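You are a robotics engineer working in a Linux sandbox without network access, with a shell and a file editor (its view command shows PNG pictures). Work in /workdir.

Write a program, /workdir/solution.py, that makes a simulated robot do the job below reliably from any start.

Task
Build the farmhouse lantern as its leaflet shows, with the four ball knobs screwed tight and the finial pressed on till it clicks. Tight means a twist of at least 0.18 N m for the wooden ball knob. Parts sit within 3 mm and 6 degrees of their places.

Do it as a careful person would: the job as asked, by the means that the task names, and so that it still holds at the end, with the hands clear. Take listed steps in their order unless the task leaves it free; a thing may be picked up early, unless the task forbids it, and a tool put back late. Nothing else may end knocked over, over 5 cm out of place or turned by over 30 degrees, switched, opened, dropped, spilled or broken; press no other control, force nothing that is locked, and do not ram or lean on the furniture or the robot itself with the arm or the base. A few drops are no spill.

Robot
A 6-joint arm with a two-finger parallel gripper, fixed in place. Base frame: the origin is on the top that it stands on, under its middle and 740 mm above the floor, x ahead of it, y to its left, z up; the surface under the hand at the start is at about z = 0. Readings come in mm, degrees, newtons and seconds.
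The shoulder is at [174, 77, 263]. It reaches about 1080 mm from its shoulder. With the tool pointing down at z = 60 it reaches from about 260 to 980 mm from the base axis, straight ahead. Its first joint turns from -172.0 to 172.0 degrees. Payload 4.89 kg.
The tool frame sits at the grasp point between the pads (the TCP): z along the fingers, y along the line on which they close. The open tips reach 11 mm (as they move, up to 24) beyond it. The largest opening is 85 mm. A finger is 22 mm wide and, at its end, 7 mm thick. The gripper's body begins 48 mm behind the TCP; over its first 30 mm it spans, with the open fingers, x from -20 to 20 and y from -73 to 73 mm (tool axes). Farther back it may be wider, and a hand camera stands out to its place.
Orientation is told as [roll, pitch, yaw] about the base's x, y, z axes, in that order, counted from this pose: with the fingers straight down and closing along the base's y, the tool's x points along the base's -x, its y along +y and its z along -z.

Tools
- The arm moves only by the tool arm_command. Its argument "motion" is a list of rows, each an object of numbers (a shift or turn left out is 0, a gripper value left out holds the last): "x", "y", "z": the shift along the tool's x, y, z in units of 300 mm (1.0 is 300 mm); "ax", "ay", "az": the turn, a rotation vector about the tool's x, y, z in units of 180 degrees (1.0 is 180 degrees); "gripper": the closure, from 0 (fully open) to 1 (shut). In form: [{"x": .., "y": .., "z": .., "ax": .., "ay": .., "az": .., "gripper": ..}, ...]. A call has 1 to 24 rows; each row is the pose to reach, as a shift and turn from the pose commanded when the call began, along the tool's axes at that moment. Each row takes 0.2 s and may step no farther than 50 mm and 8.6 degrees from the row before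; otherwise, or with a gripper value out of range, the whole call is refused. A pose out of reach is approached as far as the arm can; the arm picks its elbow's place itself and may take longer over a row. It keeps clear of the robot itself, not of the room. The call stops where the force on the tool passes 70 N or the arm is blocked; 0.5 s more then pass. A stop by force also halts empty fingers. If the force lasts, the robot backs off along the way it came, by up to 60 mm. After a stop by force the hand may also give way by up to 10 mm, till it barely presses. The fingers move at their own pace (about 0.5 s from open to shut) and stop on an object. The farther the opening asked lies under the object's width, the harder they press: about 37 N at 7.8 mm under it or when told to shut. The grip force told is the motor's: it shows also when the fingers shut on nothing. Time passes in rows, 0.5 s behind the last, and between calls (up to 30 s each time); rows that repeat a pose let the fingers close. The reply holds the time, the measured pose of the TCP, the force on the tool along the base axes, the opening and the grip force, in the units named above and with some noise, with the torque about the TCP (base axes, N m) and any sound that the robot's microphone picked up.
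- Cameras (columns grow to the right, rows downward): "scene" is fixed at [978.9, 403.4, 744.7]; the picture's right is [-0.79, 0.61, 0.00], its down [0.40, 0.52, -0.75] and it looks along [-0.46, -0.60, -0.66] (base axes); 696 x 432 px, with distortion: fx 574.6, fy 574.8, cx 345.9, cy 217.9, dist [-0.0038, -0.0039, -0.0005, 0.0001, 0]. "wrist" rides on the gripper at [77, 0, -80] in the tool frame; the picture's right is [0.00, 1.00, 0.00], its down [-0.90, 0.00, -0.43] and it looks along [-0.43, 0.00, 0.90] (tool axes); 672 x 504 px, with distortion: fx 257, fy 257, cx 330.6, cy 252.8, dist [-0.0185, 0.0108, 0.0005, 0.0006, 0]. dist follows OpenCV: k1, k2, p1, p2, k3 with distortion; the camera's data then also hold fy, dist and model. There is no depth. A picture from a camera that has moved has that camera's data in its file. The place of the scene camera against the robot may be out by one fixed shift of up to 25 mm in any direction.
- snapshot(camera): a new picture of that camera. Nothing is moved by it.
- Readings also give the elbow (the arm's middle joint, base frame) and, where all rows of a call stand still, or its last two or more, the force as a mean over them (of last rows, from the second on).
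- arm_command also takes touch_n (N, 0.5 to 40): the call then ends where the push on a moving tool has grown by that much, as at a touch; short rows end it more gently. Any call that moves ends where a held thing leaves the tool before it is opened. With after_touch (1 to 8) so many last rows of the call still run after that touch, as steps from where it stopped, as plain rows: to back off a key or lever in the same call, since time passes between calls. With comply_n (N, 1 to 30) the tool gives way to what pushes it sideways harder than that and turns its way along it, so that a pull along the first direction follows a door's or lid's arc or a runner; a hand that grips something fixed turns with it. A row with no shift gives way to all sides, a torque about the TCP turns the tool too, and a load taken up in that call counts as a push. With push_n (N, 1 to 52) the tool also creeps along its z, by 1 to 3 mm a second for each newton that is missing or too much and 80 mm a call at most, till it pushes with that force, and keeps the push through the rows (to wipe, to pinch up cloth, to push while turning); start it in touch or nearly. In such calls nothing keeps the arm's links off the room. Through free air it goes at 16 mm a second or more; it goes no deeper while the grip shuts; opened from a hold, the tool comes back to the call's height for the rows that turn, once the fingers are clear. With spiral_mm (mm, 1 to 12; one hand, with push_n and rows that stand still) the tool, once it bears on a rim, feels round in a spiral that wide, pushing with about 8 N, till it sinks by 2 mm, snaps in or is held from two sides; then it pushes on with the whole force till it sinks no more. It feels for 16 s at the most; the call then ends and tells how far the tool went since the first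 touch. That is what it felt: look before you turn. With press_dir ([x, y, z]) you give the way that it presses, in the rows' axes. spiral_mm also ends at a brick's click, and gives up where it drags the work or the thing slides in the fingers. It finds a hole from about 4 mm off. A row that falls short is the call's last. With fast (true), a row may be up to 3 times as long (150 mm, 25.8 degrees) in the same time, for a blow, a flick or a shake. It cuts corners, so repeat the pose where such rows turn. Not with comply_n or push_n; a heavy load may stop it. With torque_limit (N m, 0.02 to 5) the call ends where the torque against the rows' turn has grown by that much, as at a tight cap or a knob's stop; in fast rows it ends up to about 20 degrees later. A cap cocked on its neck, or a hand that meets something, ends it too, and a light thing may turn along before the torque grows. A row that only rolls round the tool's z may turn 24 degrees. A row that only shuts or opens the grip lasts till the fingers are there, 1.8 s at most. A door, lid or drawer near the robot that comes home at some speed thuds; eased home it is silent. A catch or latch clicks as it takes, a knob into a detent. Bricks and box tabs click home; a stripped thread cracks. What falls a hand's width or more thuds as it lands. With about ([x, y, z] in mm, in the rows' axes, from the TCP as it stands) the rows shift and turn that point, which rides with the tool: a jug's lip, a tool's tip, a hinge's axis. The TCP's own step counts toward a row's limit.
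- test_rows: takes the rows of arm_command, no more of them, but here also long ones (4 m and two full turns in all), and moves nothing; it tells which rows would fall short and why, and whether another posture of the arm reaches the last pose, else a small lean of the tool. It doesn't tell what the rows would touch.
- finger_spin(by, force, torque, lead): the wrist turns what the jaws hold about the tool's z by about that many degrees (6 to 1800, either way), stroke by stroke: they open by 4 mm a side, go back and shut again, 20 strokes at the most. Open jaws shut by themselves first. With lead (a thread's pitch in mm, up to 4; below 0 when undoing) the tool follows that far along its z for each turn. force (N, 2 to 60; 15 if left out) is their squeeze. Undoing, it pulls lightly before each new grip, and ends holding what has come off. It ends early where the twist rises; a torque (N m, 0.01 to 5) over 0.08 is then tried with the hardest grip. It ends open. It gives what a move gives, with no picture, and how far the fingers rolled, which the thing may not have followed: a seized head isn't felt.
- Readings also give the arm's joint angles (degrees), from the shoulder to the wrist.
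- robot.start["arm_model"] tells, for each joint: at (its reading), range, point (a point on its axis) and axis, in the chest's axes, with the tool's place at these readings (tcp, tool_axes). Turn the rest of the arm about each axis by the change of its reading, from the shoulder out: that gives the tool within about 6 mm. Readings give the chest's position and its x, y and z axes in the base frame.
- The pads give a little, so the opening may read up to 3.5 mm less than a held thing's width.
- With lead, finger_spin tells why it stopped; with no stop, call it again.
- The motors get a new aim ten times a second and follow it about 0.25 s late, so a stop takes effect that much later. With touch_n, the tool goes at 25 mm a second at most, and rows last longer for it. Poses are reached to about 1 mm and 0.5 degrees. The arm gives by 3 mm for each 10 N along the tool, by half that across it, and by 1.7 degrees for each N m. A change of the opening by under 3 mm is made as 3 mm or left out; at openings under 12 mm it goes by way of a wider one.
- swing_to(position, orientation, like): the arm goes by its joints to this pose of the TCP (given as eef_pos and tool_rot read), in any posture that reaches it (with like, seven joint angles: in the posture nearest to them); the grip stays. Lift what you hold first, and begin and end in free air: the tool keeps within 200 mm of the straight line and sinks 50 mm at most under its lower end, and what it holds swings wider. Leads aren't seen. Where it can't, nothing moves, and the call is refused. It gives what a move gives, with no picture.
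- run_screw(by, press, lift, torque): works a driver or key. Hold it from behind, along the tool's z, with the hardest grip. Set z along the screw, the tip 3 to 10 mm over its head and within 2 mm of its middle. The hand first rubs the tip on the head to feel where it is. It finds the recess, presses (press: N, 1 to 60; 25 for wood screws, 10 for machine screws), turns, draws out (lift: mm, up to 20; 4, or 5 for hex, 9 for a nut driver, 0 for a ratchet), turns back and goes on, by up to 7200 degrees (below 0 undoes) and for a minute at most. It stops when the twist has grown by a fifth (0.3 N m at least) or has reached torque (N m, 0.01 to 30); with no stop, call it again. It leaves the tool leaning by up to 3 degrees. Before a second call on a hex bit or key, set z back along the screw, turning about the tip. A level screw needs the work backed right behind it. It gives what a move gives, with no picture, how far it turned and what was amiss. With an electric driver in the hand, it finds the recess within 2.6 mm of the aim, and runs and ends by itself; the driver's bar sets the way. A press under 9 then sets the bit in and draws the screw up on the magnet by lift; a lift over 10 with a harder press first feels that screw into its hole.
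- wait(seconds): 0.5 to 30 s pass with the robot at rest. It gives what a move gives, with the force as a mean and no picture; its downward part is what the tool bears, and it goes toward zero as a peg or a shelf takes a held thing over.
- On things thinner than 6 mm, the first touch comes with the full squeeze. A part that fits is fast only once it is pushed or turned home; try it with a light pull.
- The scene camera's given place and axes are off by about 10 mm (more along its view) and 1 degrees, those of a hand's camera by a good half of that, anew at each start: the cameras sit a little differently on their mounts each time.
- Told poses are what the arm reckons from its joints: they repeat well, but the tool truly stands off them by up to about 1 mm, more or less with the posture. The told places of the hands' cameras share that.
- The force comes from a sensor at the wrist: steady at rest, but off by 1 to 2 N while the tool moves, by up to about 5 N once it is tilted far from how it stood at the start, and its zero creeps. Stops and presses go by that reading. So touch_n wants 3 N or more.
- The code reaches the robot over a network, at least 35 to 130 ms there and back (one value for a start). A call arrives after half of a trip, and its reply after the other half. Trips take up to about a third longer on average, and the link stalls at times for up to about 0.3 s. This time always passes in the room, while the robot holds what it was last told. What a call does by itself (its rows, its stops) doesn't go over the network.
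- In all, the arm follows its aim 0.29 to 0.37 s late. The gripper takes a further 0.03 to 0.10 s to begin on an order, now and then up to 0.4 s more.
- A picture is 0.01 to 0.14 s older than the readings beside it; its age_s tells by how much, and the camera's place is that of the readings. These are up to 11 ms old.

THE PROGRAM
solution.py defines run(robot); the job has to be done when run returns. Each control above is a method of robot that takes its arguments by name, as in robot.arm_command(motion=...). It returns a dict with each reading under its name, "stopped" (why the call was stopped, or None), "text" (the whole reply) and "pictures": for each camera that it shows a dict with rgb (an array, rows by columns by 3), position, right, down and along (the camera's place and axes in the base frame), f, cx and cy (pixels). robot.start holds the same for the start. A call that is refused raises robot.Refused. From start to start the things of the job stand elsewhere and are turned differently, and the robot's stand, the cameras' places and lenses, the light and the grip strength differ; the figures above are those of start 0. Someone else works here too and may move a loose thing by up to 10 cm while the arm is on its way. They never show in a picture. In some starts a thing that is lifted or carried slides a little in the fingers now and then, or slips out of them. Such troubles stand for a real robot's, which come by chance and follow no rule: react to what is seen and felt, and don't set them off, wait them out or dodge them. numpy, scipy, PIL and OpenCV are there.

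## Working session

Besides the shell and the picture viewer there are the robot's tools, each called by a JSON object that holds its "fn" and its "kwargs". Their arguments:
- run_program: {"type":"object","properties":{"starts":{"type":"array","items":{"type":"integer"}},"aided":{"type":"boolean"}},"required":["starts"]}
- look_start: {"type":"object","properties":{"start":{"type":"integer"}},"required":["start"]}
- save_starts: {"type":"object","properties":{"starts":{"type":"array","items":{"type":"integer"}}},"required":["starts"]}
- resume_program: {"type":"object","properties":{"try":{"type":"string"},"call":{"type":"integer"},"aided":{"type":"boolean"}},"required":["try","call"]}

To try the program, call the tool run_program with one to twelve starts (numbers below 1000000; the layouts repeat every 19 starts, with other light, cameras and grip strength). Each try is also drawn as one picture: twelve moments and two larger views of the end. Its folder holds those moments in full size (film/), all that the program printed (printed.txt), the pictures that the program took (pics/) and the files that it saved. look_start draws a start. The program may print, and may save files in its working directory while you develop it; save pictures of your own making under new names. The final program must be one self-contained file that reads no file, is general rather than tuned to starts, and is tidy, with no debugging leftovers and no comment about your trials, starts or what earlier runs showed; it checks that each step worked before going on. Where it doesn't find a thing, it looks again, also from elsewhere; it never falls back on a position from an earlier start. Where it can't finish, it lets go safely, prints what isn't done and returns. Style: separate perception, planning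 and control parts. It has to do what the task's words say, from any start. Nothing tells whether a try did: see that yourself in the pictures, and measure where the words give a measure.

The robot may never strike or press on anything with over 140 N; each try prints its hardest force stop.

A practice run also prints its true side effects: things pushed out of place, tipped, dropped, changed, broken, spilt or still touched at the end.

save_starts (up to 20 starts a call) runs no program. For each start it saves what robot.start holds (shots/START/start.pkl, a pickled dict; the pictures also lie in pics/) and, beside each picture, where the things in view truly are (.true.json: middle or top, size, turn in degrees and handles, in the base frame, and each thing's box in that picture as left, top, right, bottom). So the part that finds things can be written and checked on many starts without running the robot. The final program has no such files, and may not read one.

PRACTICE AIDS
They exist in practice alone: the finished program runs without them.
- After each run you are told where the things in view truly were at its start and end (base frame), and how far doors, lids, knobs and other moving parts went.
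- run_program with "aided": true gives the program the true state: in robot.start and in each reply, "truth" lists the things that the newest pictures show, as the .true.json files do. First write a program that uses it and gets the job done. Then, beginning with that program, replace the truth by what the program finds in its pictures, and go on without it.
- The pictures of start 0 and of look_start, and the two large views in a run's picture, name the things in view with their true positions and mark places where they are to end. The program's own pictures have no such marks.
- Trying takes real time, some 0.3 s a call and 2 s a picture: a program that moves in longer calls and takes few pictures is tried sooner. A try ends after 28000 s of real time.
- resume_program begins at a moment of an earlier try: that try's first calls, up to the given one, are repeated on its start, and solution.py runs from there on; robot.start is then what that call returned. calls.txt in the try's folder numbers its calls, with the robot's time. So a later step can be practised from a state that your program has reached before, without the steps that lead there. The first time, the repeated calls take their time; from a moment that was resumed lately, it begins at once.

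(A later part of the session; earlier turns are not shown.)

```bash
cd /workdir && cat src/20_camera.py src/21_fit.py src/22_search.py
```

```text
# ======================================================================================================================
# Perception
# ======================================================================================================================

class Camera:
    """The hand camera: its lens, its place on the hand and its colour cast."""

    def __init__(self, picture, tool):
        self.focal = np.array([picture["f"], picture.get("fy", picture["f"])], float)
        self.centre = np.array([picture["cx"], picture["cy"]], float)
        self.dist = np.array(picture.get("dist", np.zeros(5)), float)
        self.size = np.array(picture["rgb"].shape[1::-1])
        self.told_mount = pose(CAMERA_PLACE, tool[:3, :3].T @ self.told_axes(picture))
        self.mount = self.told_mount
        self.cast = np.zeros(3, np.float32)

    @staticmethod
    def told_axes(picture):
        return Rotation.from_matrix(np.c_[picture["right"], picture["down"], picture["along"]]).as_matrix()

    def pixels(self, local):
        """Pixels of points given in the camera's frame; those out of its field go far outside the picture."""
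        xy = local[..., :2] / np.maximum(local[..., 2:], 1e-3)
        xy = np.clip(xy, -2.5, 2.5)
        x, y = xy[..., 0], xy[..., 1]
        k1, k2, p1, p2, k3 = self.dist
        r2 = x * x + y * y
        gain = 1 + r2 * (k1 + r2 * (k2 + r2 * k3))
        bent = np.stack([x * gain + 2 * p1 * x * y + p2 * (r2 + 2 * x * x),
                         y * gain + p1 * (r2 + 2 * y * y) + 2 * p2 * x * y], -1)
        return bent * self.focal + self.centre

    def rays(self, pixels):
        matrix = np.array([[self.focal[0], 0, self.centre[0]], [0, self.focal[1], self.centre[1]], [0, 0, 1]])
        xy = cv2.undistortPoints(np.asarray(pixels, float).reshape(-1, 1, 2), matrix, self.dist)[:, 0]
        return np.c_[xy, np.ones(len(xy))]


class View:
    """One picture of the hand camera, with the pose of the hand that took it."""

    def __init__(self, camera, picture, place, opening):
        self.camera = camera
        self.rgb = np.ascontiguousarray(picture["rgb"])
        self.tool = pose(place, camera.told_axes(picture) @ camera.told_mount[:3, :3].T)
        self.opening = opening
        self.smooth = cv2.GaussianBlur(self.rgb.astype(np.float32), (0, 0), 0.6)
        self._free = self._tones = None

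    def refresh(self):
        self._free = self._tones = None

    @property
    def frame(self):
        return self.tool @ self.camera.mount

    @property
    def eye(self):
        return self.frame[:3, 3]

    def project(self, points):
        return self.camera.pixels(apply(inv(self.frame), points))

    def rays(self, pixels):
        return unit(self.camera.rays(pixels) @ self.frame[:3, :3].T)

    @property
    def tones(self):
        """Log brightness, redness and yellowness, freed of the colour cast."""
        if self._tones is None:
            log = np.log(self.smooth + 12.0) - self.camera.cast
            r, g, b = log[..., 0], log[..., 1], log[..., 2]
            self._tones = np.dstack([(r + g + b) / 3, r - g, g - b])
        return self._tones

    @property
    def free(self):
        """1 where the picture is not hidden by the hand itself."""
        if self._free is None:
            mask = np.ones(self.rgb.shape[:2], np.uint8)
            for block in finger_blocks(self.opening):
                outline = self.camera.pixels(apply(inv(self.camera.mount), block))
                cv2.fillConvexPoly(mask, cv2.convexHull(np.round(outline).astype(np.int32)), 0)
            mask[[0, -1]] = mask[:, [0, -1]] = 0
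            self._free = cv2.erode(mask, np.ones((5, 5), np.uint8))
        return self._free

    def sample(self, pixels, image=None):
        pixels = np.asarray(pixels, np.float32)
        grid = pixels if pixels.ndim == 3 else pixels[:, None]
        out = cv2.remap(self.tones if image is None else image, grid, None, cv2.INTER_LINEAR)
        return out if pixels.ndim == 3 else out[:, 0]

    def sees(self, pixels):
        return self.sample(pixels, self.free) > 0


def matched_rays(views):
    """Pairs of rays (in the camera's frame) that see the same speck of the room in two views."""
    sift = cv2.SIFT_create(1200, contrastThreshold=0.012, enable_precise_upscale=True)
    found = []
    for view in views:
        mask = cv2.erode(view.free, np.ones((41, 41), np.uint8))
        marks, looks = sift.detectAndCompute(cv2.cvtColor(view.rgb, cv2.COLOR_RGB2GRAY), mask)
        found.append((view.camera.rays([m.pt for m in marks]), looks) if len(marks) > 8 else None)
    matcher, pairs = cv2.BFMatcher(), []
    for i, j in itertools.combinations(range(len(views)), 2):
        if found[i] and found[j]:
            for best, second in matcher.knnMatch(found[i][1], found[j][1], k=2):
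                if best.distance < 0.72 * second.distance:
                    pairs.append((i, j, *found[i][0][best.queryIdx], *found[j][0][best.trainIdx]))
    return np.array(pairs).reshape(-1, 8)


def calibrate(camera, views):
    """Finds where the camera truly sits on the hand; gives the specks that it located on the way."""
    pairs = matched_rays(views)
    tools = np.array([view.tool for view in views])

    def meet(step, pairs):
        frames = tools @ nudged(camera.told_mount, step)
        first, second = frames[pairs[:, 0].astype(int)], frames[pairs[:, 1].astype(int)]
        a = np.einsum("nij,nj->ni", first[:, :3, :3], pairs[:, 2:5])
        b = np.einsum("nij,nj->ni", second[:, :3, :3], pairs[:, 5:8])
        across, apart = np.cross(a, b), second[:, :3, 3] - first[:, :3, 3]
        square = (across ** 2).sum(1) + 1e-12
        far_a = (np.cross(apart, b) * across).sum(1) / square
        far_b = (np.cross(apart, a) * across).sum(1) / square
        miss = (apart * across).sum(1) / np.sqrt(square) / (np.hypot(far_a, far_b) + 1e-6) * camera.focal[0]
        return miss, first[:, :3, 3] + far_a[:, None] * a

    miss, specks = meet(np.zeros(6), pairs)
    pairs = pairs[(abs(miss) < 16) & (specks[:, 2] > -50) & (specks[:, 2] < 280)]
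    if len(pairs) < 60:
        raise Trouble("the hand camera could not be calibrated")
    step = np.zeros(6)
    for scale in (4.0, 1.2, 0.35):
        step = least_squares(lambda s: meet(s, pairs)[0], step, loss="cauchy", f_scale=scale).x
    miss, specks = meet(step, pairs)
    on_table = pairs[(abs(miss) < 0.6) & (abs(specks[:, 2]) < 4.5)]
    step = least_squares(lambda s: np.r_[meet(s, pairs)[0], 0.1 * meet(s, on_table)[1][:, 2]], step,
                         loss="cauchy", f_scale=0.35).x
    camera.mount = nudged(camera.told_mount, step)
    for view in views:
        view.refresh()
    miss, specks = meet(step, pairs)
    return specks[abs(miss) < 0.6]


SIGHT_STEPS = np.array([2.0, 4, 7, 11, 16, 22, 29, 37, 46, 57, 70, 85, 103, 125, 150])


@dataclass
class Evidence:
    """The edges that pictures show next to a part's outline."""
    offsets: np.ndarray       # pixels from the outline, three candidates for each point
    strengths: np.ndarray
    by_part: np.ndarray       # how the outline's points move in the picture when the part is nudged
    by_mount: np.ndarray      # the same for the camera's mount
    source: np.ndarray        # which view each point is from

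    def weigh(self, moved, blur):
        """For each point: how well an edge supports it, and where that edge is."""
        likely = self.strengths * np.exp(-0.5 * ((self.offsets - moved[:, None]) / blur) ** 2)
        total = likely.sum(1)
        return total / (total + 0.15), (likely * self.offsets).sum(1) / (total + 1e-9)

    def support(self, moved):
        return (self.strengths * np.exp(-0.5 * ((self.offsets - moved[:, None]) / 0.8) ** 2)).max(1)


def visible_outline(part, view, others=()):
    eye = view.eye
    points, tangents = part.shape.edges(apply(inv(part.pose), eye))
    points, tangents = apply(part.pose, points), tangents @ part.pose[:3, :3].T
    if len(points):
        keep = view.sees(view.project(points)) & (points[:, 2] > -1e3)
        points, tangents = points[keep], tangents[keep]
    if len(points):
        towards = unit(eye - points)
        sight = points[:, None] + towards[:, None] * SIGHT_STEPS[:, None]
        keep = abs((towards * tangents).sum(1)) < 0.97
        keep &= part.distance(sight[:, SIGHT_STEPS < part.shape.height + part.shape.radius]).min(1) > -0.35
        for other in others:
            if other is not part:
                keep &= other.distance(sight).min(1) > 0.5
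        points, tangents = points[keep], tangents[keep]
    return points, tangents


def gather(part, views, span, others=()):
    """Looks for edges within span pixels of the part's outline."""
    steps = np.arange(-span - 1, span + 1.01, 0.5)
    rows = []
    for index, view in enumerate(views):
        points, tangents = visible_outline(part, view, others)
        if len(points) < 6:
            continue
        pixels = view.project(points)
        slopes = (view.project(points[:, None] + 0.1 * np.eye(3)) - pixels[:, None]) / 0.1
        along = unit(np.einsum("nk,nkj->nj", tangents, slopes))
        across = along[:, ::-1] * (1, -1)
        line = pixels[:, None] + across[:, None] * steps[:, None]
        colour = np.mean([view.sample(line + side * along[:, None], view.smooth) for side in (-1, 0, 1)], axis=0)
        change = (colour[:, 2:] - colour[:, :-2]) / (colour.mean((1, 2), keepdims=True) + 25)
        grey = change.mean(2)
        edge = np.sqrt(grey ** 2 + 1.5 * ((change - grey[..., None]) ** 2).sum(2)) * view.sees(line[:, 1:-1])
        before, here, after = edge[:, :-2], edge[:, 1:-1], edge[:, 2:]
        peaks = np.where((here > before) & (here >= after) & (before * after > 0), here, 0)
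        offsets = steps[2:-2] + 0.25 * (before - after) / np.minimum(before - 2 * here + after, -1e-6)
        best = np.argsort(-peaks, axis=1)[:, :3]
        peaks = np.take_along_axis(peaks, best, 1) ** 2
        shift = np.einsum("nkj,nj->nk", slopes, across)
        turning = np.radians(1.0)
        rows.append((np.clip(np.take_along_axis(offsets, best, 1), -99, 99), peaks / (peaks + 0.04 ** 2),
                     np.c_[shift, np.cross(points - part.pose[:3, 3], shift) * turning],
                     -np.c_[shift @ view.tool[:3, :3], np.cross(points - view.eye, shift) @ view.tool[:3, :3] * turning],
                     np.full(len(points), index)))
    return Evidence(*(np.concatenate(column) for column in zip(*rows))) if rows else None


def stiffness(shift, turn, frame=None):
    """How firmly a fit is held to its first guess, given the guess's doubts along and about the frame's axes."""
    axes = np.kron(np.eye(2), np.eye(3) if frame is None else frame[:3, :3])
    return axes @ np.diag(1 / np.r_[np.broadcast_to(shift, 3), np.broadcast_to(turn, 3)] ** 2) @ axes.T


def fit(part, views, held_by, spans=(5, 3, 2), others=()):
    """The part, moved till its outline lies on the edges in the views; its score tells how well (0 to 1)."""
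    guess, part = part.pose, Part(part.shape, part.pose)
    for span in spans:
        evidence = gather(part, views, span, others)
        if evidence is None:
            return Part(part.shape, guess)
        astray = np.r_[part.pose[:3, 3] - guess[:3, 3], turn_of(part.pose @ inv(guess))]
        step = np.zeros(6)
        for blur in np.geomspace(span / 2, max(span / 6, 0.5), 7):
            weight, offset = evidence.weigh(evidence.by_part @ step, blur)
            weighted = evidence.by_part.T * weight * 0.5
            step = np.linalg.solve(weighted @ evidence.by_part + held_by, weighted @ offset - held_by @ astray)
        support = evidence.support(evidence.by_part @ step)
        part = Part(part.shape, nudged(part.pose, step), float(support.sum() / (len(support) + 5)))
    return part


def refine_mount(camera, sightings, others):
    """Improves the camera's calibration from parts that were each fitted in several views: (part, views) pairs."""
    normal, pull = stiffness(1.5, 0.2), np.zeros(6)
    for part, views in sightings:
        evidence = gather(part, views, 2, others)
        if evidence is not None:
            weight, offset = evidence.weigh(np.zeros(len(evidence.offsets)), 0.6)
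            slopes = np.c_[evidence.by_mount, evidence.by_part]
            both, right = slopes.T * weight @ slopes, slopes.T * weight @ offset
            share = both[:6, 6:] @ np.linalg.inv(both[6:, 6:] + stiffness(5.0, 2.0))
            normal += both[:6, :6] - share @ both[6:, :6]
            pull += right[:6] - share @ right[6:]
    camera.mount = nudged(camera.mount, np.linalg.solve(normal, pull))


class Chart:
    """The views laid flat on level planes over a region: what lies in such a plane is sharp there."""
    STEP = 1.5

    def __init__(self, views, low, high):
        self.views, self.low = views, np.array(low, float)
        x, y = (np.arange(a, b, self.STEP) for a, b in zip(low, high))
        self.grid = np.dstack(np.meshgrid(x, y))
        self._edges, self._tones = {}, {}

    def cell(self, place):
        column, row = np.round((np.asarray(place)[..., :2] - self.low) / self.STEP).astype(int).T
        return np.clip(row, 0, len(self.grid) - 1), np.clip(column, 0, self.grid.shape[1] - 1)

    def layers(self, height):
        """For each view: the window of the chart that it sees steeply, its tones there and their weight."""
        for view in self.views:
            reach = 1.25 * (view.eye[2] - height)
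            rows, columns = self.cell([view.eye[:2] - reach, view.eye[:2] + reach])
            window = np.s_[rows[0]:rows[1] + 1, columns[0]:columns[1] + 1]
            grid = self.grid[window]
            if min(grid.shape[:2]) > 8:
                points = np.dstack([grid, np.full(grid.shape[:2], height)])
                pixels = view.project(points)
                steepness = unit(view.eye - points)[..., 2]
                seen = cv2.erode(view.sample(pixels, view.free), np.ones((5, 5), np.uint8))
                yield window, view.sample(pixels), (seen * np.maximum(steepness - 0.62, 0) ** 1.5).astype(np.float32)

    def edges(self, height):
        """Edge strength and direction (as a doubled angle), averaged over the views."""
        if height not in self._edges:
            total, weights = np.zeros(self.grid.shape[:2], np.complex64), np.full(self.grid.shape[:2], 0.02, np.float32)
            for window, tones, weight in self.layers(height):
                slope = (cv2.Sobel(tones, -1, 1, 0) + 1j * cv2.Sobel(tones, -1, 0, 1)) / 8
                doubled = (slope ** 2).sum(2)
                total[window] += weight * doubled / (abs(doubled) + 0.045 ** 2)
                weights[window] += weight
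            self._edges[height] = total / weights
        return self._edges[height]

    def tones(self, height):
        """Tones averaged over the views; not a number where nothing was seen."""
        if height not in self._tones:
            total, weights = np.zeros((*self.grid.shape[:2], 3), np.float32), np.zeros((*self.grid.shape[:2], 1), np.float32)
            for window, tones, weight in self.layers(height):
                total[window] += weight[..., None] * tones
                weights[window] += weight[..., None]
            self._tones[height] = total / np.where(weights > 1e-3, weights, np.nan)
        return self._tones[height]


    def matches(self, rest, count):
        """The places where the chart looks most like a part that rests so: (likeness, part)."""
        best, which, choices = np.zeros(self.grid.shape[:2], np.float32), np.zeros(self.grid.shape[:2], int), []
        for floor in FLOORS:
            edges = self.edges(5.0 * round((floor + rest.mark) / 5.0))
            for yaw in rest.yaws:
                part = rest.part((0, 0), floor, yaw)
                stencil = self.stencil(part, floor + rest.mark)
                likeness = cv2.filter2D(edges.real, -1, stencil.real) + cv2.filter2D(edges.imag, -1, stencil.imag)
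                which[likeness > best] = len(choices)
                best = np.maximum(best, likeness)
                choices.append((floor, yaw))
        tones = np.nan_to_num(self.tones(5.0 * round((FLOORS[1] + rest.mark) / 5.0)), nan=9.0)
        best *= rest.shape.resembles(cv2.blur(tones, (int(0.5 * rest.width / self.STEP) | 1,) * 2))
        apart = int(rest.width / self.STEP) | 1
        rows, columns = np.nonzero((best == cv2.dilate(best, np.ones((apart, apart)))) & (best > 0.12))
        order = np.argsort(-best[rows, columns])[:count]
        return [(best[cell], rest.part(self.grid[cell], *choices[which[cell]])) for cell in zip(rows[order], columns[order])]

    def stencil(self, part, height):
        """The part's outline near that height as seen from above, drawn the way edges() draws edges."""
        points, tangents = part.shape.edges(apply(inv(part.pose), (30.0, 20.0, 3000.0)))
        points, tangents = apply(part.pose, points), tangents @ part.pose[:3, :3].T
        keep = (abs(points[:, 2] - height) < 9) & (abs(tangents[:, 2]) < 0.7)
        half = int(abs(points[keep, :2]).max() / self.STEP) + 4
        stencil = np.zeros((2 * half + 1, 2 * half + 1), np.complex64)
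        columns, rows = (np.round(points[keep, :2] / self.STEP).astype(int) + half).T
        np.add.at(stencil, (rows, columns), np.exp(2j * np.arctan2(tangents[keep, 0], -tangents[keep, 1])) / keep.sum())
        return ndimage.gaussian_filter(stencil, 0.7)


def balance_colours(camera, views, low, high):
    """Takes the grey mat as the measure of all colours."""
    tones = Chart(views, low, high).tones(FLOORS[1]).reshape(-1, 3)
    tones = tones[np.isfinite(tones[:, 0])]
    warmth = tones[:, 1] + tones[:, 2]
    greys = tones[warmth < np.percentile(warmth, 40)]
    light, red, yellow = np.median(greys[greys[:, 0] > np.median(greys[:, 0]) - 0.15], axis=0)
    camera.cast = camera.cast + np.float32(light + np.array([2 * red + yellow, yellow - red, -red - 2 * yellow]) / 3)
    for view in views:
        view.refresh()


def best_views(part, views, count=5):
    """The views that show the part largest."""
    corners = part.middle + 0.6 * part.shape.radius * np.array([EX, -EX, EY, -EY, 0 * EZ])
    showing = [view for view in views if view.sees(view.project(corners)).sum() >= 4]
    return sorted(showing, key=lambda view: np.linalg.norm(view.eye - part.middle))[:count]


def colour_match(part, views, others=()):
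    """How well the colour inside the part's outline suits its shape (0 to 1)."""
    tones = []
    for view in views:
        points = visible_outline(part, view, others)[0]
        if len(points) >= 6:
            points = (points + points[np.arange(len(points)) * 7 % len(points)]) / 2
            pixels = view.project(points[part.distance(points) < 0.5])
            if len(pixels):
                tones.append(view.sample(pixels)[view.sees(pixels)])
    return float(part.shape.resembles(np.median(np.vstack(tones), axis=0))) if tones else 0.0


def overlaps(first, second):
    return bool(min(first.distance(second.middle[None])[0] - min(second.shape.radius, 12),
                    second.distance(first.middle[None])[0] - min(first.shape.radius, 12)) < -5
                or np.linalg.norm((first.middle - second.middle)[:2]) < 15)


def find_parts(views, low, high, wanted, known=()):
    """Searches a region for so many parts of each wanted shape, apart from the known ones."""
    chart, candidates = Chart(views, low, high), []
    for rest in RESTS:
        for likeness, guess in chart.matches(rest, wanted[rest.shape] + 3) if wanted.get(rest.shape) else ():
            if not any(overlaps(guess, other) for other in known):
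                near = best_views(guess, views)
                part = fit(guess, near, stiffness(5.0, (5.0, 5.0, 8.0)), (6, 4, 2, 2), known)
                part.score *= colour_match(part, near, known) ** 0.25
                part.dbg = (likeness, rest.roll, colour_match(part, near, known))
                candidates.append(part)
    found = []
    for part in sorted(candidates, key=lambda candidate: -candidate.score):
        if (part.score > 0.3 and sum(other.shape is part.shape for other in found) < wanted[part.shape]
                and not any(overlaps(part, other) for other in found)):
            found.append(part)
    return found, candidates
```

```bash
cd /workdir && cat src/23_fixtures.py src/30_room.py src/31_plans.py
```

```text
class Fixtures:
    """What stands on the table besides the kit: the mat, the leaflet and any other clutter."""
    CLUTTER_HEIGHT, LEAFLET_HEIGHT = 45.0, 310.0

    def __init__(self, chart, specks, large_parts):
        self.chart = chart
        tones = chart.tones(10.0)
        seen = np.isfinite(tones[..., 0])
        tones = np.nan_to_num(tones)
        floor = np.dstack([chart.grid, np.full(seen.shape, FLOORS[1])])
        for part in large_parts:
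            seen &= part.distance(floor) > 15
        self.mat_frame, self.mat_half = self.find_mat(seen & (abs(tones + (0.3, 0, 0)) < (0.45, 0.05, 0.08)).all(2))
        odd = seen & (abs(tones[..., 1:] - TABLE_TONE[1:]) > 0.075).any(2) & (self.inside_mat(floor) < -4)
        odd = cv2.morphologyEx(odd.astype(np.uint8), cv2.MORPH_CLOSE, np.ones((7, 7)))
        self.clutter = cv2.morphologyEx(odd, cv2.MORPH_OPEN, np.ones((31, 31))) > 0
        leaflet = self.find_leaflet(specks)
        tops = floor[::4, ::4][self.clutter[::4, ::4]]
        if len(leaflet):
            tops = tops[np.linalg.norm(tops[:, None, :2] - leaflet[::7, :2], axis=2).min(1) > 25]
        mat = Block(2 * self.mat_half, 0, FLOORS[1]).surface(4.0)
        self.points = np.vstack([leaflet, apply(self.mat_frame, mat[mat[:, 2] == FLOORS[1]])]
                                + [tops * (1, 1, 0) + z * EZ for z in (20, self.CLUTTER_HEIGHT)])

    def find_mat(self, grey):
        """The rectangle of the large grey patches: its frame and its half sides."""
        labels, _ = ndimage.label(cv2.morphologyEx(grey.astype(np.uint8), cv2.MORPH_OPEN, np.ones((11, 11))))
        cells = self.chart.grid[(labels > 0) & (np.bincount(labels.ravel())[labels] > 8000)]
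        bins = np.arange(-1500, 1500, 0.5)

        def profiles(yaw):
            return [ndimage.gaussian_filter1d(np.histogram(along, bins)[0].astype(float), 4)
                    for along in (cells @ spin(EZ, yaw)[:2, :2]).T]

        yaw = max(np.arange(-45, 45, 0.5), key=lambda angle: sum((np.diff(p) ** 2).sum() for p in profiles(angle)))
        limits = np.array([bins[np.flatnonzero(p > 0.15 * p.max())[[0, -1]]] for p in profiles(yaw)])
        return pose(rot=spin(EZ, yaw)) @ pose((*limits.mean(1), 0)), np.diff(limits)[:, 0] / 2

    def find_leaflet(self, specks):
        """Points on the leaning leaflet, from the plane of the specks on it and from its foot in the chart."""
        specks = specks[(specks[:, 2] > 25) & self.clutter[self.chart.cell(specks)]]
        if len(specks) < 20:
            return np.zeros((0, 3))
        triples = specks[np.random.default_rng(0).integers(len(specks), size=(400, 3))]
        normals = unit(np.cross(triples[:, 1] - triples[:, 0], triples[:, 2] - triples[:, 0]))
        agree = abs(specks @ normals.T - (normals * triples[:, 0]).sum(1)) < 3
        specks = specks[agree[:, np.argmax(agree.sum(0) * (abs(normals[:, 2]) < 0.7) * normals.any(1))]]
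        middle = specks.mean(0)
        normal = np.linalg.svd(specks - middle, full_matrices=False)[2][2]
        along = unit(np.cross(EZ, normal))
        up = np.cross(normal, along) / np.cross(normal, along)[2]
        line = middle - up * middle[2] + np.arange(-350, 351, 5.0)[:, None] * along
        covered = self.clutter[self.chart.cell(line + 20 * unit(up * (1, 1, 0)))]
        covered[len(line) // 2] = True
        line = line[max(np.argmax(covered) - 1, 0):len(line) - np.argmax(covered[::-1]) + 1]
        return (line[:, None] + np.arange(0, self.LEAFLET_HEIGHT, 5.0)[:, None] * up).reshape(-1, 3)

    def inside_mat(self, points):
        return (self.mat_half - abs(apply(inv(self.mat_frame), points)[..., :2])).min(-1)

    def floor(self, points):
        return np.where(self.inside_mat(points) > 0, FLOORS[1], FLOORS[0])


# ======================================================================================================================
# Planning
# ======================================================================================================================

class Chain:
    """The arm's joints, as the robot describes them."""
    REAR_LIMIT = -120.0       # the room behind the robot is unseen, so its joints stay ahead of this x
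    SPARE, STRETCHED = np.array([5, 5, 4, 5, 5, 12]), 12.0

    def __init__(self, start):
        model, chest = start["arm_model"], pose(start["chest position"], np.array(start["chest axes"]).T)
        self.used = np.flatnonzero(np.any(model["axis"], axis=1))
        self.rest, self.limits = np.array(model["at"])[self.used], np.array(model["range"])[self.used]
        self.points = apply(chest, np.array(model["point"])[self.used])
        self.axes = unit(np.array(model["axis"])[self.used] @ chest[:3, :3].T)
        self.tool = chest @ pose(model["tcp"], Rotation.from_matrix(np.array(model["tool_axes"]).T).as_matrix())

    def forward(self, joints):
        """The tool's pose, and a point on and the direction of each joint's axis."""
        frame, points, axes = np.eye(4), [], []
        for point, axis, angle in zip(self.points, self.axes, joints - self.rest):
            points.append(apply(frame, point))
            axes.append(frame[:3, :3] @ axis)
            rot = spin(axis, angle)
            frame = frame @ pose(point - rot @ point, rot)
        return frame @ self.tool, np.array(points), np.array(axes)

    def bearing(self, tool):
        return heading(tool[:3, 3] - self.points[0])

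    def solve(self, target):
        """Joint angles for a pose in the posture of the start, or None."""
        joints, swing = self.rest.copy(), wrap(self.bearing(target) - self.bearing(self.tool))
        joints[0] += swing
        joints[-1] += swing - wrap(hand_yaw(target) - hand_yaw(self.tool))
        for _ in range(25):
            tool, points, axes = self.forward(joints)
            error = np.r_[target[:3, 3] - tool[:3, 3], 5 * turn_of(target @ inv(tool))]
            if np.linalg.norm(error) < 1:
                joints[-1] = wrap(joints[-1])
                inside = ((joints > self.limits[:, 0] + self.SPARE) & (joints < self.limits[:, 1] - self.SPARE)).all()
                inside &= joints[2] > self.STRETCHED
                return joints if inside and points[2:, 0].min() > self.REAR_LIMIT and abs(joints[4]) > 20 else None
            slopes = np.c_[np.radians(np.cross(axes, tool[:3, 3] - points)), 5 * axes].T
            step = np.linalg.solve(slopes.T @ slopes + 0.05 * np.eye(len(joints)), slopes.T @ error)
            joints += step * min(1, 25 / abs(step).max())
        return None

    def links(self, joints):
        """Points along the forearm and the wrist."""
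        tool, points, _ = self.forward(joints)
        corners = [*points[2:5], points[5] - 100 * tool[:3, 2], points[5]]
        return np.vstack([np.linspace(a, b, 9 if k == 0 else 4) for k, (a, b) in enumerate(zip(corners, corners[1:]))])


class Room:
    """What is known of the table: the fixtures, the lantern so far and the loose parts."""
    STAND = np.vstack([Block((370, 442), 0, 72).surface(8.0) - 30 * EX,
                       Lathe([(0, 72), (36, 72), (36, 800), (0, 800)], (-153, -145)).surface(12.0)])
    LINK_RADIUS, FAR, FLOOR_GAP = 50.0, 25.0, 0.9

    def __init__(self, chain, fixtures, parts):
        self.chain, self.fixtures = chain, fixtures
        self.base = next(part for part in parts if part.shape is BASE)
        self.loose = [part for part in parts if part.shape is not BASE]
        self.built = []

    def seat(self, step):
        return Part(step.shape, self.base.pose @ step.seat)

    @property
    def lantern(self):
        return [self.base] + [self.seat(step) for step in self.built]

    @property
    def parts(self):
        return self.lantern + self.loose

    def near(self, place, reach, without=None):
        return [part for part in self.parts
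                if part is not without and np.linalg.norm((part.middle - place)[:2]) < reach + part.shape.radius]

    def obstacles(self, place, reach=420.0, without=None):
        points = np.vstack([self.STAND, self.fixtures.points] + [part.surface for part in self.near(place, reach, without)])
        return points[np.linalg.norm(points[:, :2] - place[:2], axis=1) < reach]

    def hand_gap(self, tool, opening, obstacles):
        """The least distance of the hand from the obstacles, FAR at the most; mat and table count only at a touch."""
        corners, hulls = hand_hulls(round(opening))
        local = apply(inv(tool), obstacles)
        close = ((local > corners.min(0) - self.FAR) & (local < corners.max(0) + self.FAR)).all(1)
        gaps = np.min([(local[close] @ planes[:, :3].T + planes[:, 3]).max(1) for planes in hulls], axis=0)
        on_mat = obstacles[close, 2] == FLOORS[1]
        corners = apply(tool, corners)
        if min(corners[:, 2].min() - FLOORS[0], gaps[on_mat].min(initial=self.FAR)) < self.FLOOR_GAP:
            return 0.0
        return min(gaps[~on_mat].min(initial=self.FAR), corners[:, 0].min() - self.STAND[:, 0].min())

    def reachable(self, tool, obstacles):
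        """Whether the arm can hold this pose with its links clear of everything."""
        joints = self.chain.solve(tool)
        if joints is None:
            return False
        links = self.chain.links(joints)
        high = obstacles[obstacles[:, 2] > links[:, 2].min() - self.LINK_RADIUS][::3]
        return bool(links[:, 2].min() > self.LINK_RADIUS + 20
                    and (np.linalg.norm(high[:, None] - links, axis=2) > self.LINK_RADIUS).all())

    def way_gap(self, tool, opening, obstacles, floor=-np.inf):
        """The hand's least gap at a pose and on its way there; it stops early once that is under floor."""
        gap = self.FAR
        above = backed(tool, APPROACH)
        for stage in ([backed(tool, back) for back in (0, 20, 45)] + [shifted(above, up * EZ) for up in (0, 45, 90)]):
            gap = min(gap, self.hand_gap(stage, opening, obstacles))
            if gap < floor:
                break
        return gap

    def route(self, start, goal, opening, held=None):
        """Key poses from one pose to another: up, round the robot above all that is on the way, and down."""
        first, last = self.chain.solve(start), self.chain.solve(goal)
        turn = wrap(hand_yaw(goal) - hand_yaw(start))
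        if last is None:
            raise Trouble("a pose is out of reach")
        if first is not None:
            by_joints = (last - first)[0] - (last - first)[-1]
            turn = by_joints + wrap(turn - by_joints)
        hub = self.chain.points[0] * (1, 1, 0)
        reaches = [np.linalg.norm((end[:3, 3] - hub)[:2]) for end in (start, goal)]
        leans = [turn_of(hand_down(hand_yaw(end)).T @ end[:3, :3]) for end in (start, goal)]
        swing = wrap(self.chain.bearing(goal) - self.chain.bearing(start))
        count = int(max(np.linalg.norm((goal - start)[:2, 3]) / 38, (abs(turn) + np.linalg.norm(leans[1] - leans[0])) / 7.5)) + 1
        arc = [pose(hub + np.interp(share, (0, 1), reaches) * level(self.chain.bearing(start) + share * swing),
                    hand_down(hand_yaw(start) + share * turn) @ spin(leans[0] + share * (leans[1] - leans[0])))
               for share in np.linspace(0, 1, count + 1)]
        load = np.vstack([hand_hulls(round(opening))[0]] + ([held.surface[::5]] if held else []))
        obstacles = self.obstacles((start + goal)[:3, 3] / 2, np.linalg.norm((goal - start)[:2, 3]) / 2 + 320)[::2]
        obstacles = obstacles[(obstacles[:, 2] > FLOORS[1]) & (obstacles[:, 2] < 320)]
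        heights = np.zeros(len(arc))
        for index, frame in enumerate(arc):
            for points in (apply(frame, load[load[:, 2] > -60]), apply(frame, load[load[:, 2] <= -60])):
                under = ((obstacles[:, :2] > points[:, :2].min(0) - 18) & (obstacles[:, :2] < points[:, :2].max(0) + 18)).all(1)
                heights[index] = max(heights[index], obstacles[under, 2].max(initial=30) + 20 - points[:, 2].min())
        heights = ndimage.maximum_filter1d(heights, 3)
        heights[[0, -1]] = np.maximum(heights[[0, -1]], (start[2, 3], goal[2, 3]))
        heights = (heights - 35 * abs(np.arange(len(arc)) - np.arange(len(arc))[:, None])).max(1)
        heights = np.minimum(np.maximum.accumulate(heights), np.maximum.accumulate(heights[::-1])[::-1])
        return [shifted(frame, height * EZ) for frame, height in zip(arc, heights)] + [goal]


APPROACH = 70.0               # the last stretch to a part runs this far along the fingers
LEAST_GAP = 2.5


def backed(tool, distance):
    return shifted(tool, -distance * tool[:3, 2])


@dataclass
class Grasp:
    """A hold on a part."""
    hand: np.ndarray          # in the part's frame
    width: float
    opening: float
    merit: float


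def tilt(part):
    return angle_between(part.axis, EZ)


def tidied(part):
    """The same part in a plainer frame: right way up where both ends are alike, and with y level if it is round."""
    frame, shape = part.pose, part.shape
    if shape in (RAIL, SPINDLE) and part.axis[2] < 0:
        frame = frame @ pose((0, 0, shape.height), spin(EX, 180))
    if shape in GRIPS and GRIPS[shape].turns is ROUND:
        frame = pose(frame[:3, 3], spin(EZ, heading(frame[:3, 2])) @ spin(EY, angle_between(frame[:3, 2], EZ)))
    return Part(shape, frame, part.score)


def holds(point, rot, depth, width, merit):
    """Grasps of one point with the tips that far beyond it, with a wide and a narrow opening."""
    hand = pose(point, rot) @ pose((0, 0, depth - tip_reach(width)))
    return [Grasp(hand, width, width + spare, merit + spare / 4) for spare in (18, 10)]


def top_grasps(part, leans=(0,), shifts=(0,)):
    """Holds on a standing part."""
    grip = GRIPS[part.shape]
    return [grasp for turn in grip.turns for lean in leans for shift in shifts for higher in (0, 3)
            for grasp in holds((shift, 0, grip.tips + higher + 7), hand_down(turn, lean),
                               (7 - 11 * abs(np.sin(np.radians(lean)))) / np.cos(np.radians(lean)), grip.width,
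                               -2 * higher - abs(lean) / 3 - abs(shift) / 5)]


def side_grasps(part, new_tilt):
    """Holds across a round part that does not stand; the hand's lean is shared between now and the new tilt."""
    grip, now = GRIPS[part.shape], tilt(part)
    return [grasp for off in (0, -5, 5, -10, 10, -20, 20, -32, 32, -45, 45) for turn in (0, 180)
            for depth in (2.5, 4, 6, 9, 13) if depth < grip.width / 2 and abs(now - new_tilt) / 2 + abs(off) < 62
            for grasp in holds((0, 0, grip.waist), spin(EY, off - (now + new_tilt) / 2) @ hand_down(turn), depth,
                               grip.width, depth / 2 - abs(off) / 8)]


def edge_grasps(part):
    """Holds on the faces of a rail that stands on its narrow side."""
    roll = spin(EX, -90 * np.sign(part.pose[2, 1]))
    return [grasp for turn in (0, 180) for lean in (0, -15, 15) for shift in (0, -20, 20)
            for grasp in holds((shift, 7 * np.sign(part.pose[2, 1]), RAIL.height / 2), roll @ hand_down(turn, lean), 4,
                               RAIL.height, -abs(lean) / 2 - abs(shift) / 5)]


def best_grasp(room, part, grasps, yaw):
    """The grasp with the best mix of merit, room for the hand and a short turn from yaw; None if there is none."""
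    obstacles, best = room.obstacles(part.middle, without=part), None
    for grasp in grasps:
        grasp.merit -= abs(wrap(hand_yaw(part.pose @ grasp.hand) - yaw)) / 90
    for grasp in sorted(grasps, key=lambda option: -option.merit):
        tool = part.pose @ grasp.hand
        needed = max(LEAST_GAP, best.merit - grasp.merit if best else 0)
        if needed < 10 and room.hand_gap(tool, grasp.width, obstacles) > LEAST_GAP:
            gap = min(room.way_gap(tool, grasp.opening, obstacles, needed), 10)
            if gap > needed and room.reachable(tool, obstacles) and room.reachable(backed(tool, APPROACH), obstacles):
                grasp.merit += gap
                best = grasp
    return best


def direct_grasp(room, part, yaw):
    """A grasp with which the part can go straight on to the lantern."""
    if tilt(part) > 22:
        return None
    return best_grasp(room, part, top_grasps(part, (0, -12, 12), (0, -18, 18)) if part.shape is RAIL else top_grasps(part), yaw)


def resting(shape, rot, place):
    """A part so turned, with its middle over a place and its lowest point at the place's height."""
    frame = pose(-rot[:, 2] * shape.height / 2 * (1, 1, 0), rot)
    return Part(shape, shifted(frame, place - apply(frame, shape.surface)[:, 2].min() * EZ))


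def landing(room, part, hand, opening, rot, yaw):
    """A free, flat place near by where the part can be set down turned like rot; None if there is none."""
    shape, fixtures = part.shape, room.fixtures
    spots = apply(fixtures.mat_frame, [(x, y, FLOORS[1]) for x in np.arange(-fixtures.mat_half[0], fixtures.mat_half[0], 25)
                                       for y in np.arange(-fixtures.mat_half[1], fixtures.mat_half[1], 25)])
    spots = spots[fixtures.inside_mat(spots) > shape.radius + 20]
    things = room.obstacles(part.middle, 2000, part)
    things = things[things[:, 2] > FLOORS[1]]
    space = cKDTree(things[:, :2]).query(spots[:, :2])[0]
    reach = np.linalg.norm(spots[:, :2] - room.chain.points[0, :2], axis=1)
    cost = np.linalg.norm(spots - part.middle, axis=1) / 5 - np.minimum(space, 130) + np.maximum(abs(reach - 590) - 150, 0)
    for spot in spots[np.argsort(cost)][:40]:
        obstacles = room.obstacles(spot, without=part)
        options = [resting(shape, spin(EZ, turn) @ rot, spot) for turn in range(0, 360, 30)]
        for down in sorted(options, key=lambda option: abs(wrap(hand_yaw(option.pose @ hand) - yaw))):
            tool = down.pose @ hand
            if (down.distance(things).min() > 25 and room.way_gap(tool, opening, obstacles, 15) > 15
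                    and room.reachable(tool, obstacles) and room.reachable(backed(tool, APPROACH), obstacles)
                    and (tilt(down) < 60 or angle_between(down.axis, spot - room.chain.points[0]) > 60)):
                return down
    return None


def clears_floor(shape, rot, grasp):
    tool = resting(shape, rot, np.zeros(3)).pose @ grasp.hand
    return apply(tool, hand_hulls(round(grasp.width))[0])[:, 2].min() > 1.5


def shifting(room, part, yaw):
    """For a part that can't be taken as it is: a grasp, and the turn in which to set it down elsewhere."""
    if tilt(part) <= 22:
        options = [(top_grasps(part, (0, -15, 15, -30, 30), (0, -25, 25) if part.shape is RAIL else (0,)), np.eye(3))]
    elif part.shape is RAIL:
        options = [(edge_grasps(part), spin(EX, 46 * np.sign(part.pose[2, 1])))]
    elif part.shape is ROOF:
        options = [(top_grasps(part, (0, -15, 15, -30, 30)), np.eye(3))]
    else:
        options = [(side_grasps(part, new_tilt), spin(EY, new_tilt)) for new_tilt in (0, 90)]
    for grasps, rot in options:
        grasp = best_grasp(room, part, [grasp for grasp in grasps if clears_floor(part.shape, rot, grasp)], yaw)
        if grasp:
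            return grasp, rot
    return None, None


def seating(room, step, held, yaw):
    """The hand's pose with the held part on its seat, and how far short of it the hand has to let go."""
    grip, seat = GRIPS[step.shape], room.seat(step)
    obstacles, best = room.obstacles(seat.middle), (-np.inf, None, None)
    tools = [seat.pose @ pose(rot=spin(EZ, turn)) @ inv(held.pose) for turn in grip.turns]
    for tool in sorted(tools, key=lambda option: abs(wrap(hand_yaw(option) - yaw))):
        for short in np.arange(0, step.entry - step.seat[2, 3] - 20, 3.0) if step.shape is RAIL else (0,):
            gap = room.hand_gap(shifted(tool, short * seat.axis), grip.width + 8, obstacles)
            if gap > 3:
                merit = min(gap, 10 if short == 0 else 3) - short / 3 - abs(wrap(hand_yaw(tool) - yaw)) / 90
                if (merit > best[0] and room.reachable(shifted(tool, short * seat.axis), obstacles)
                        and room.reachable(shifted(tool, (ROD_TOP + 25 - step.seat[2, 3]) * seat.axis), obstacles)):
                    best = (merit, tool, short)
                break
    if best[1] is None:
        raise Trouble(f"the hand has no room to set the {step.shape.name} on")
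    return best[1:]


def look_pose(room, place, yaws, distance):
    """The first pose with one of the yaws that looks at a place from that distance or the least beyond it."""
    obstacles = room.obstacles(place)
    for away in np.arange(distance, 300, 30):
        for lean, yaw in itertools.product((0, -20, 20), yaws):
            tool = backed(pose(place, hand_down(yaw, lean)), away)
            if room.hand_gap(tool, FULL_OPENING, obstacles) > 15 and room.reachable(tool, obstacles):
                return tool
    return None
```

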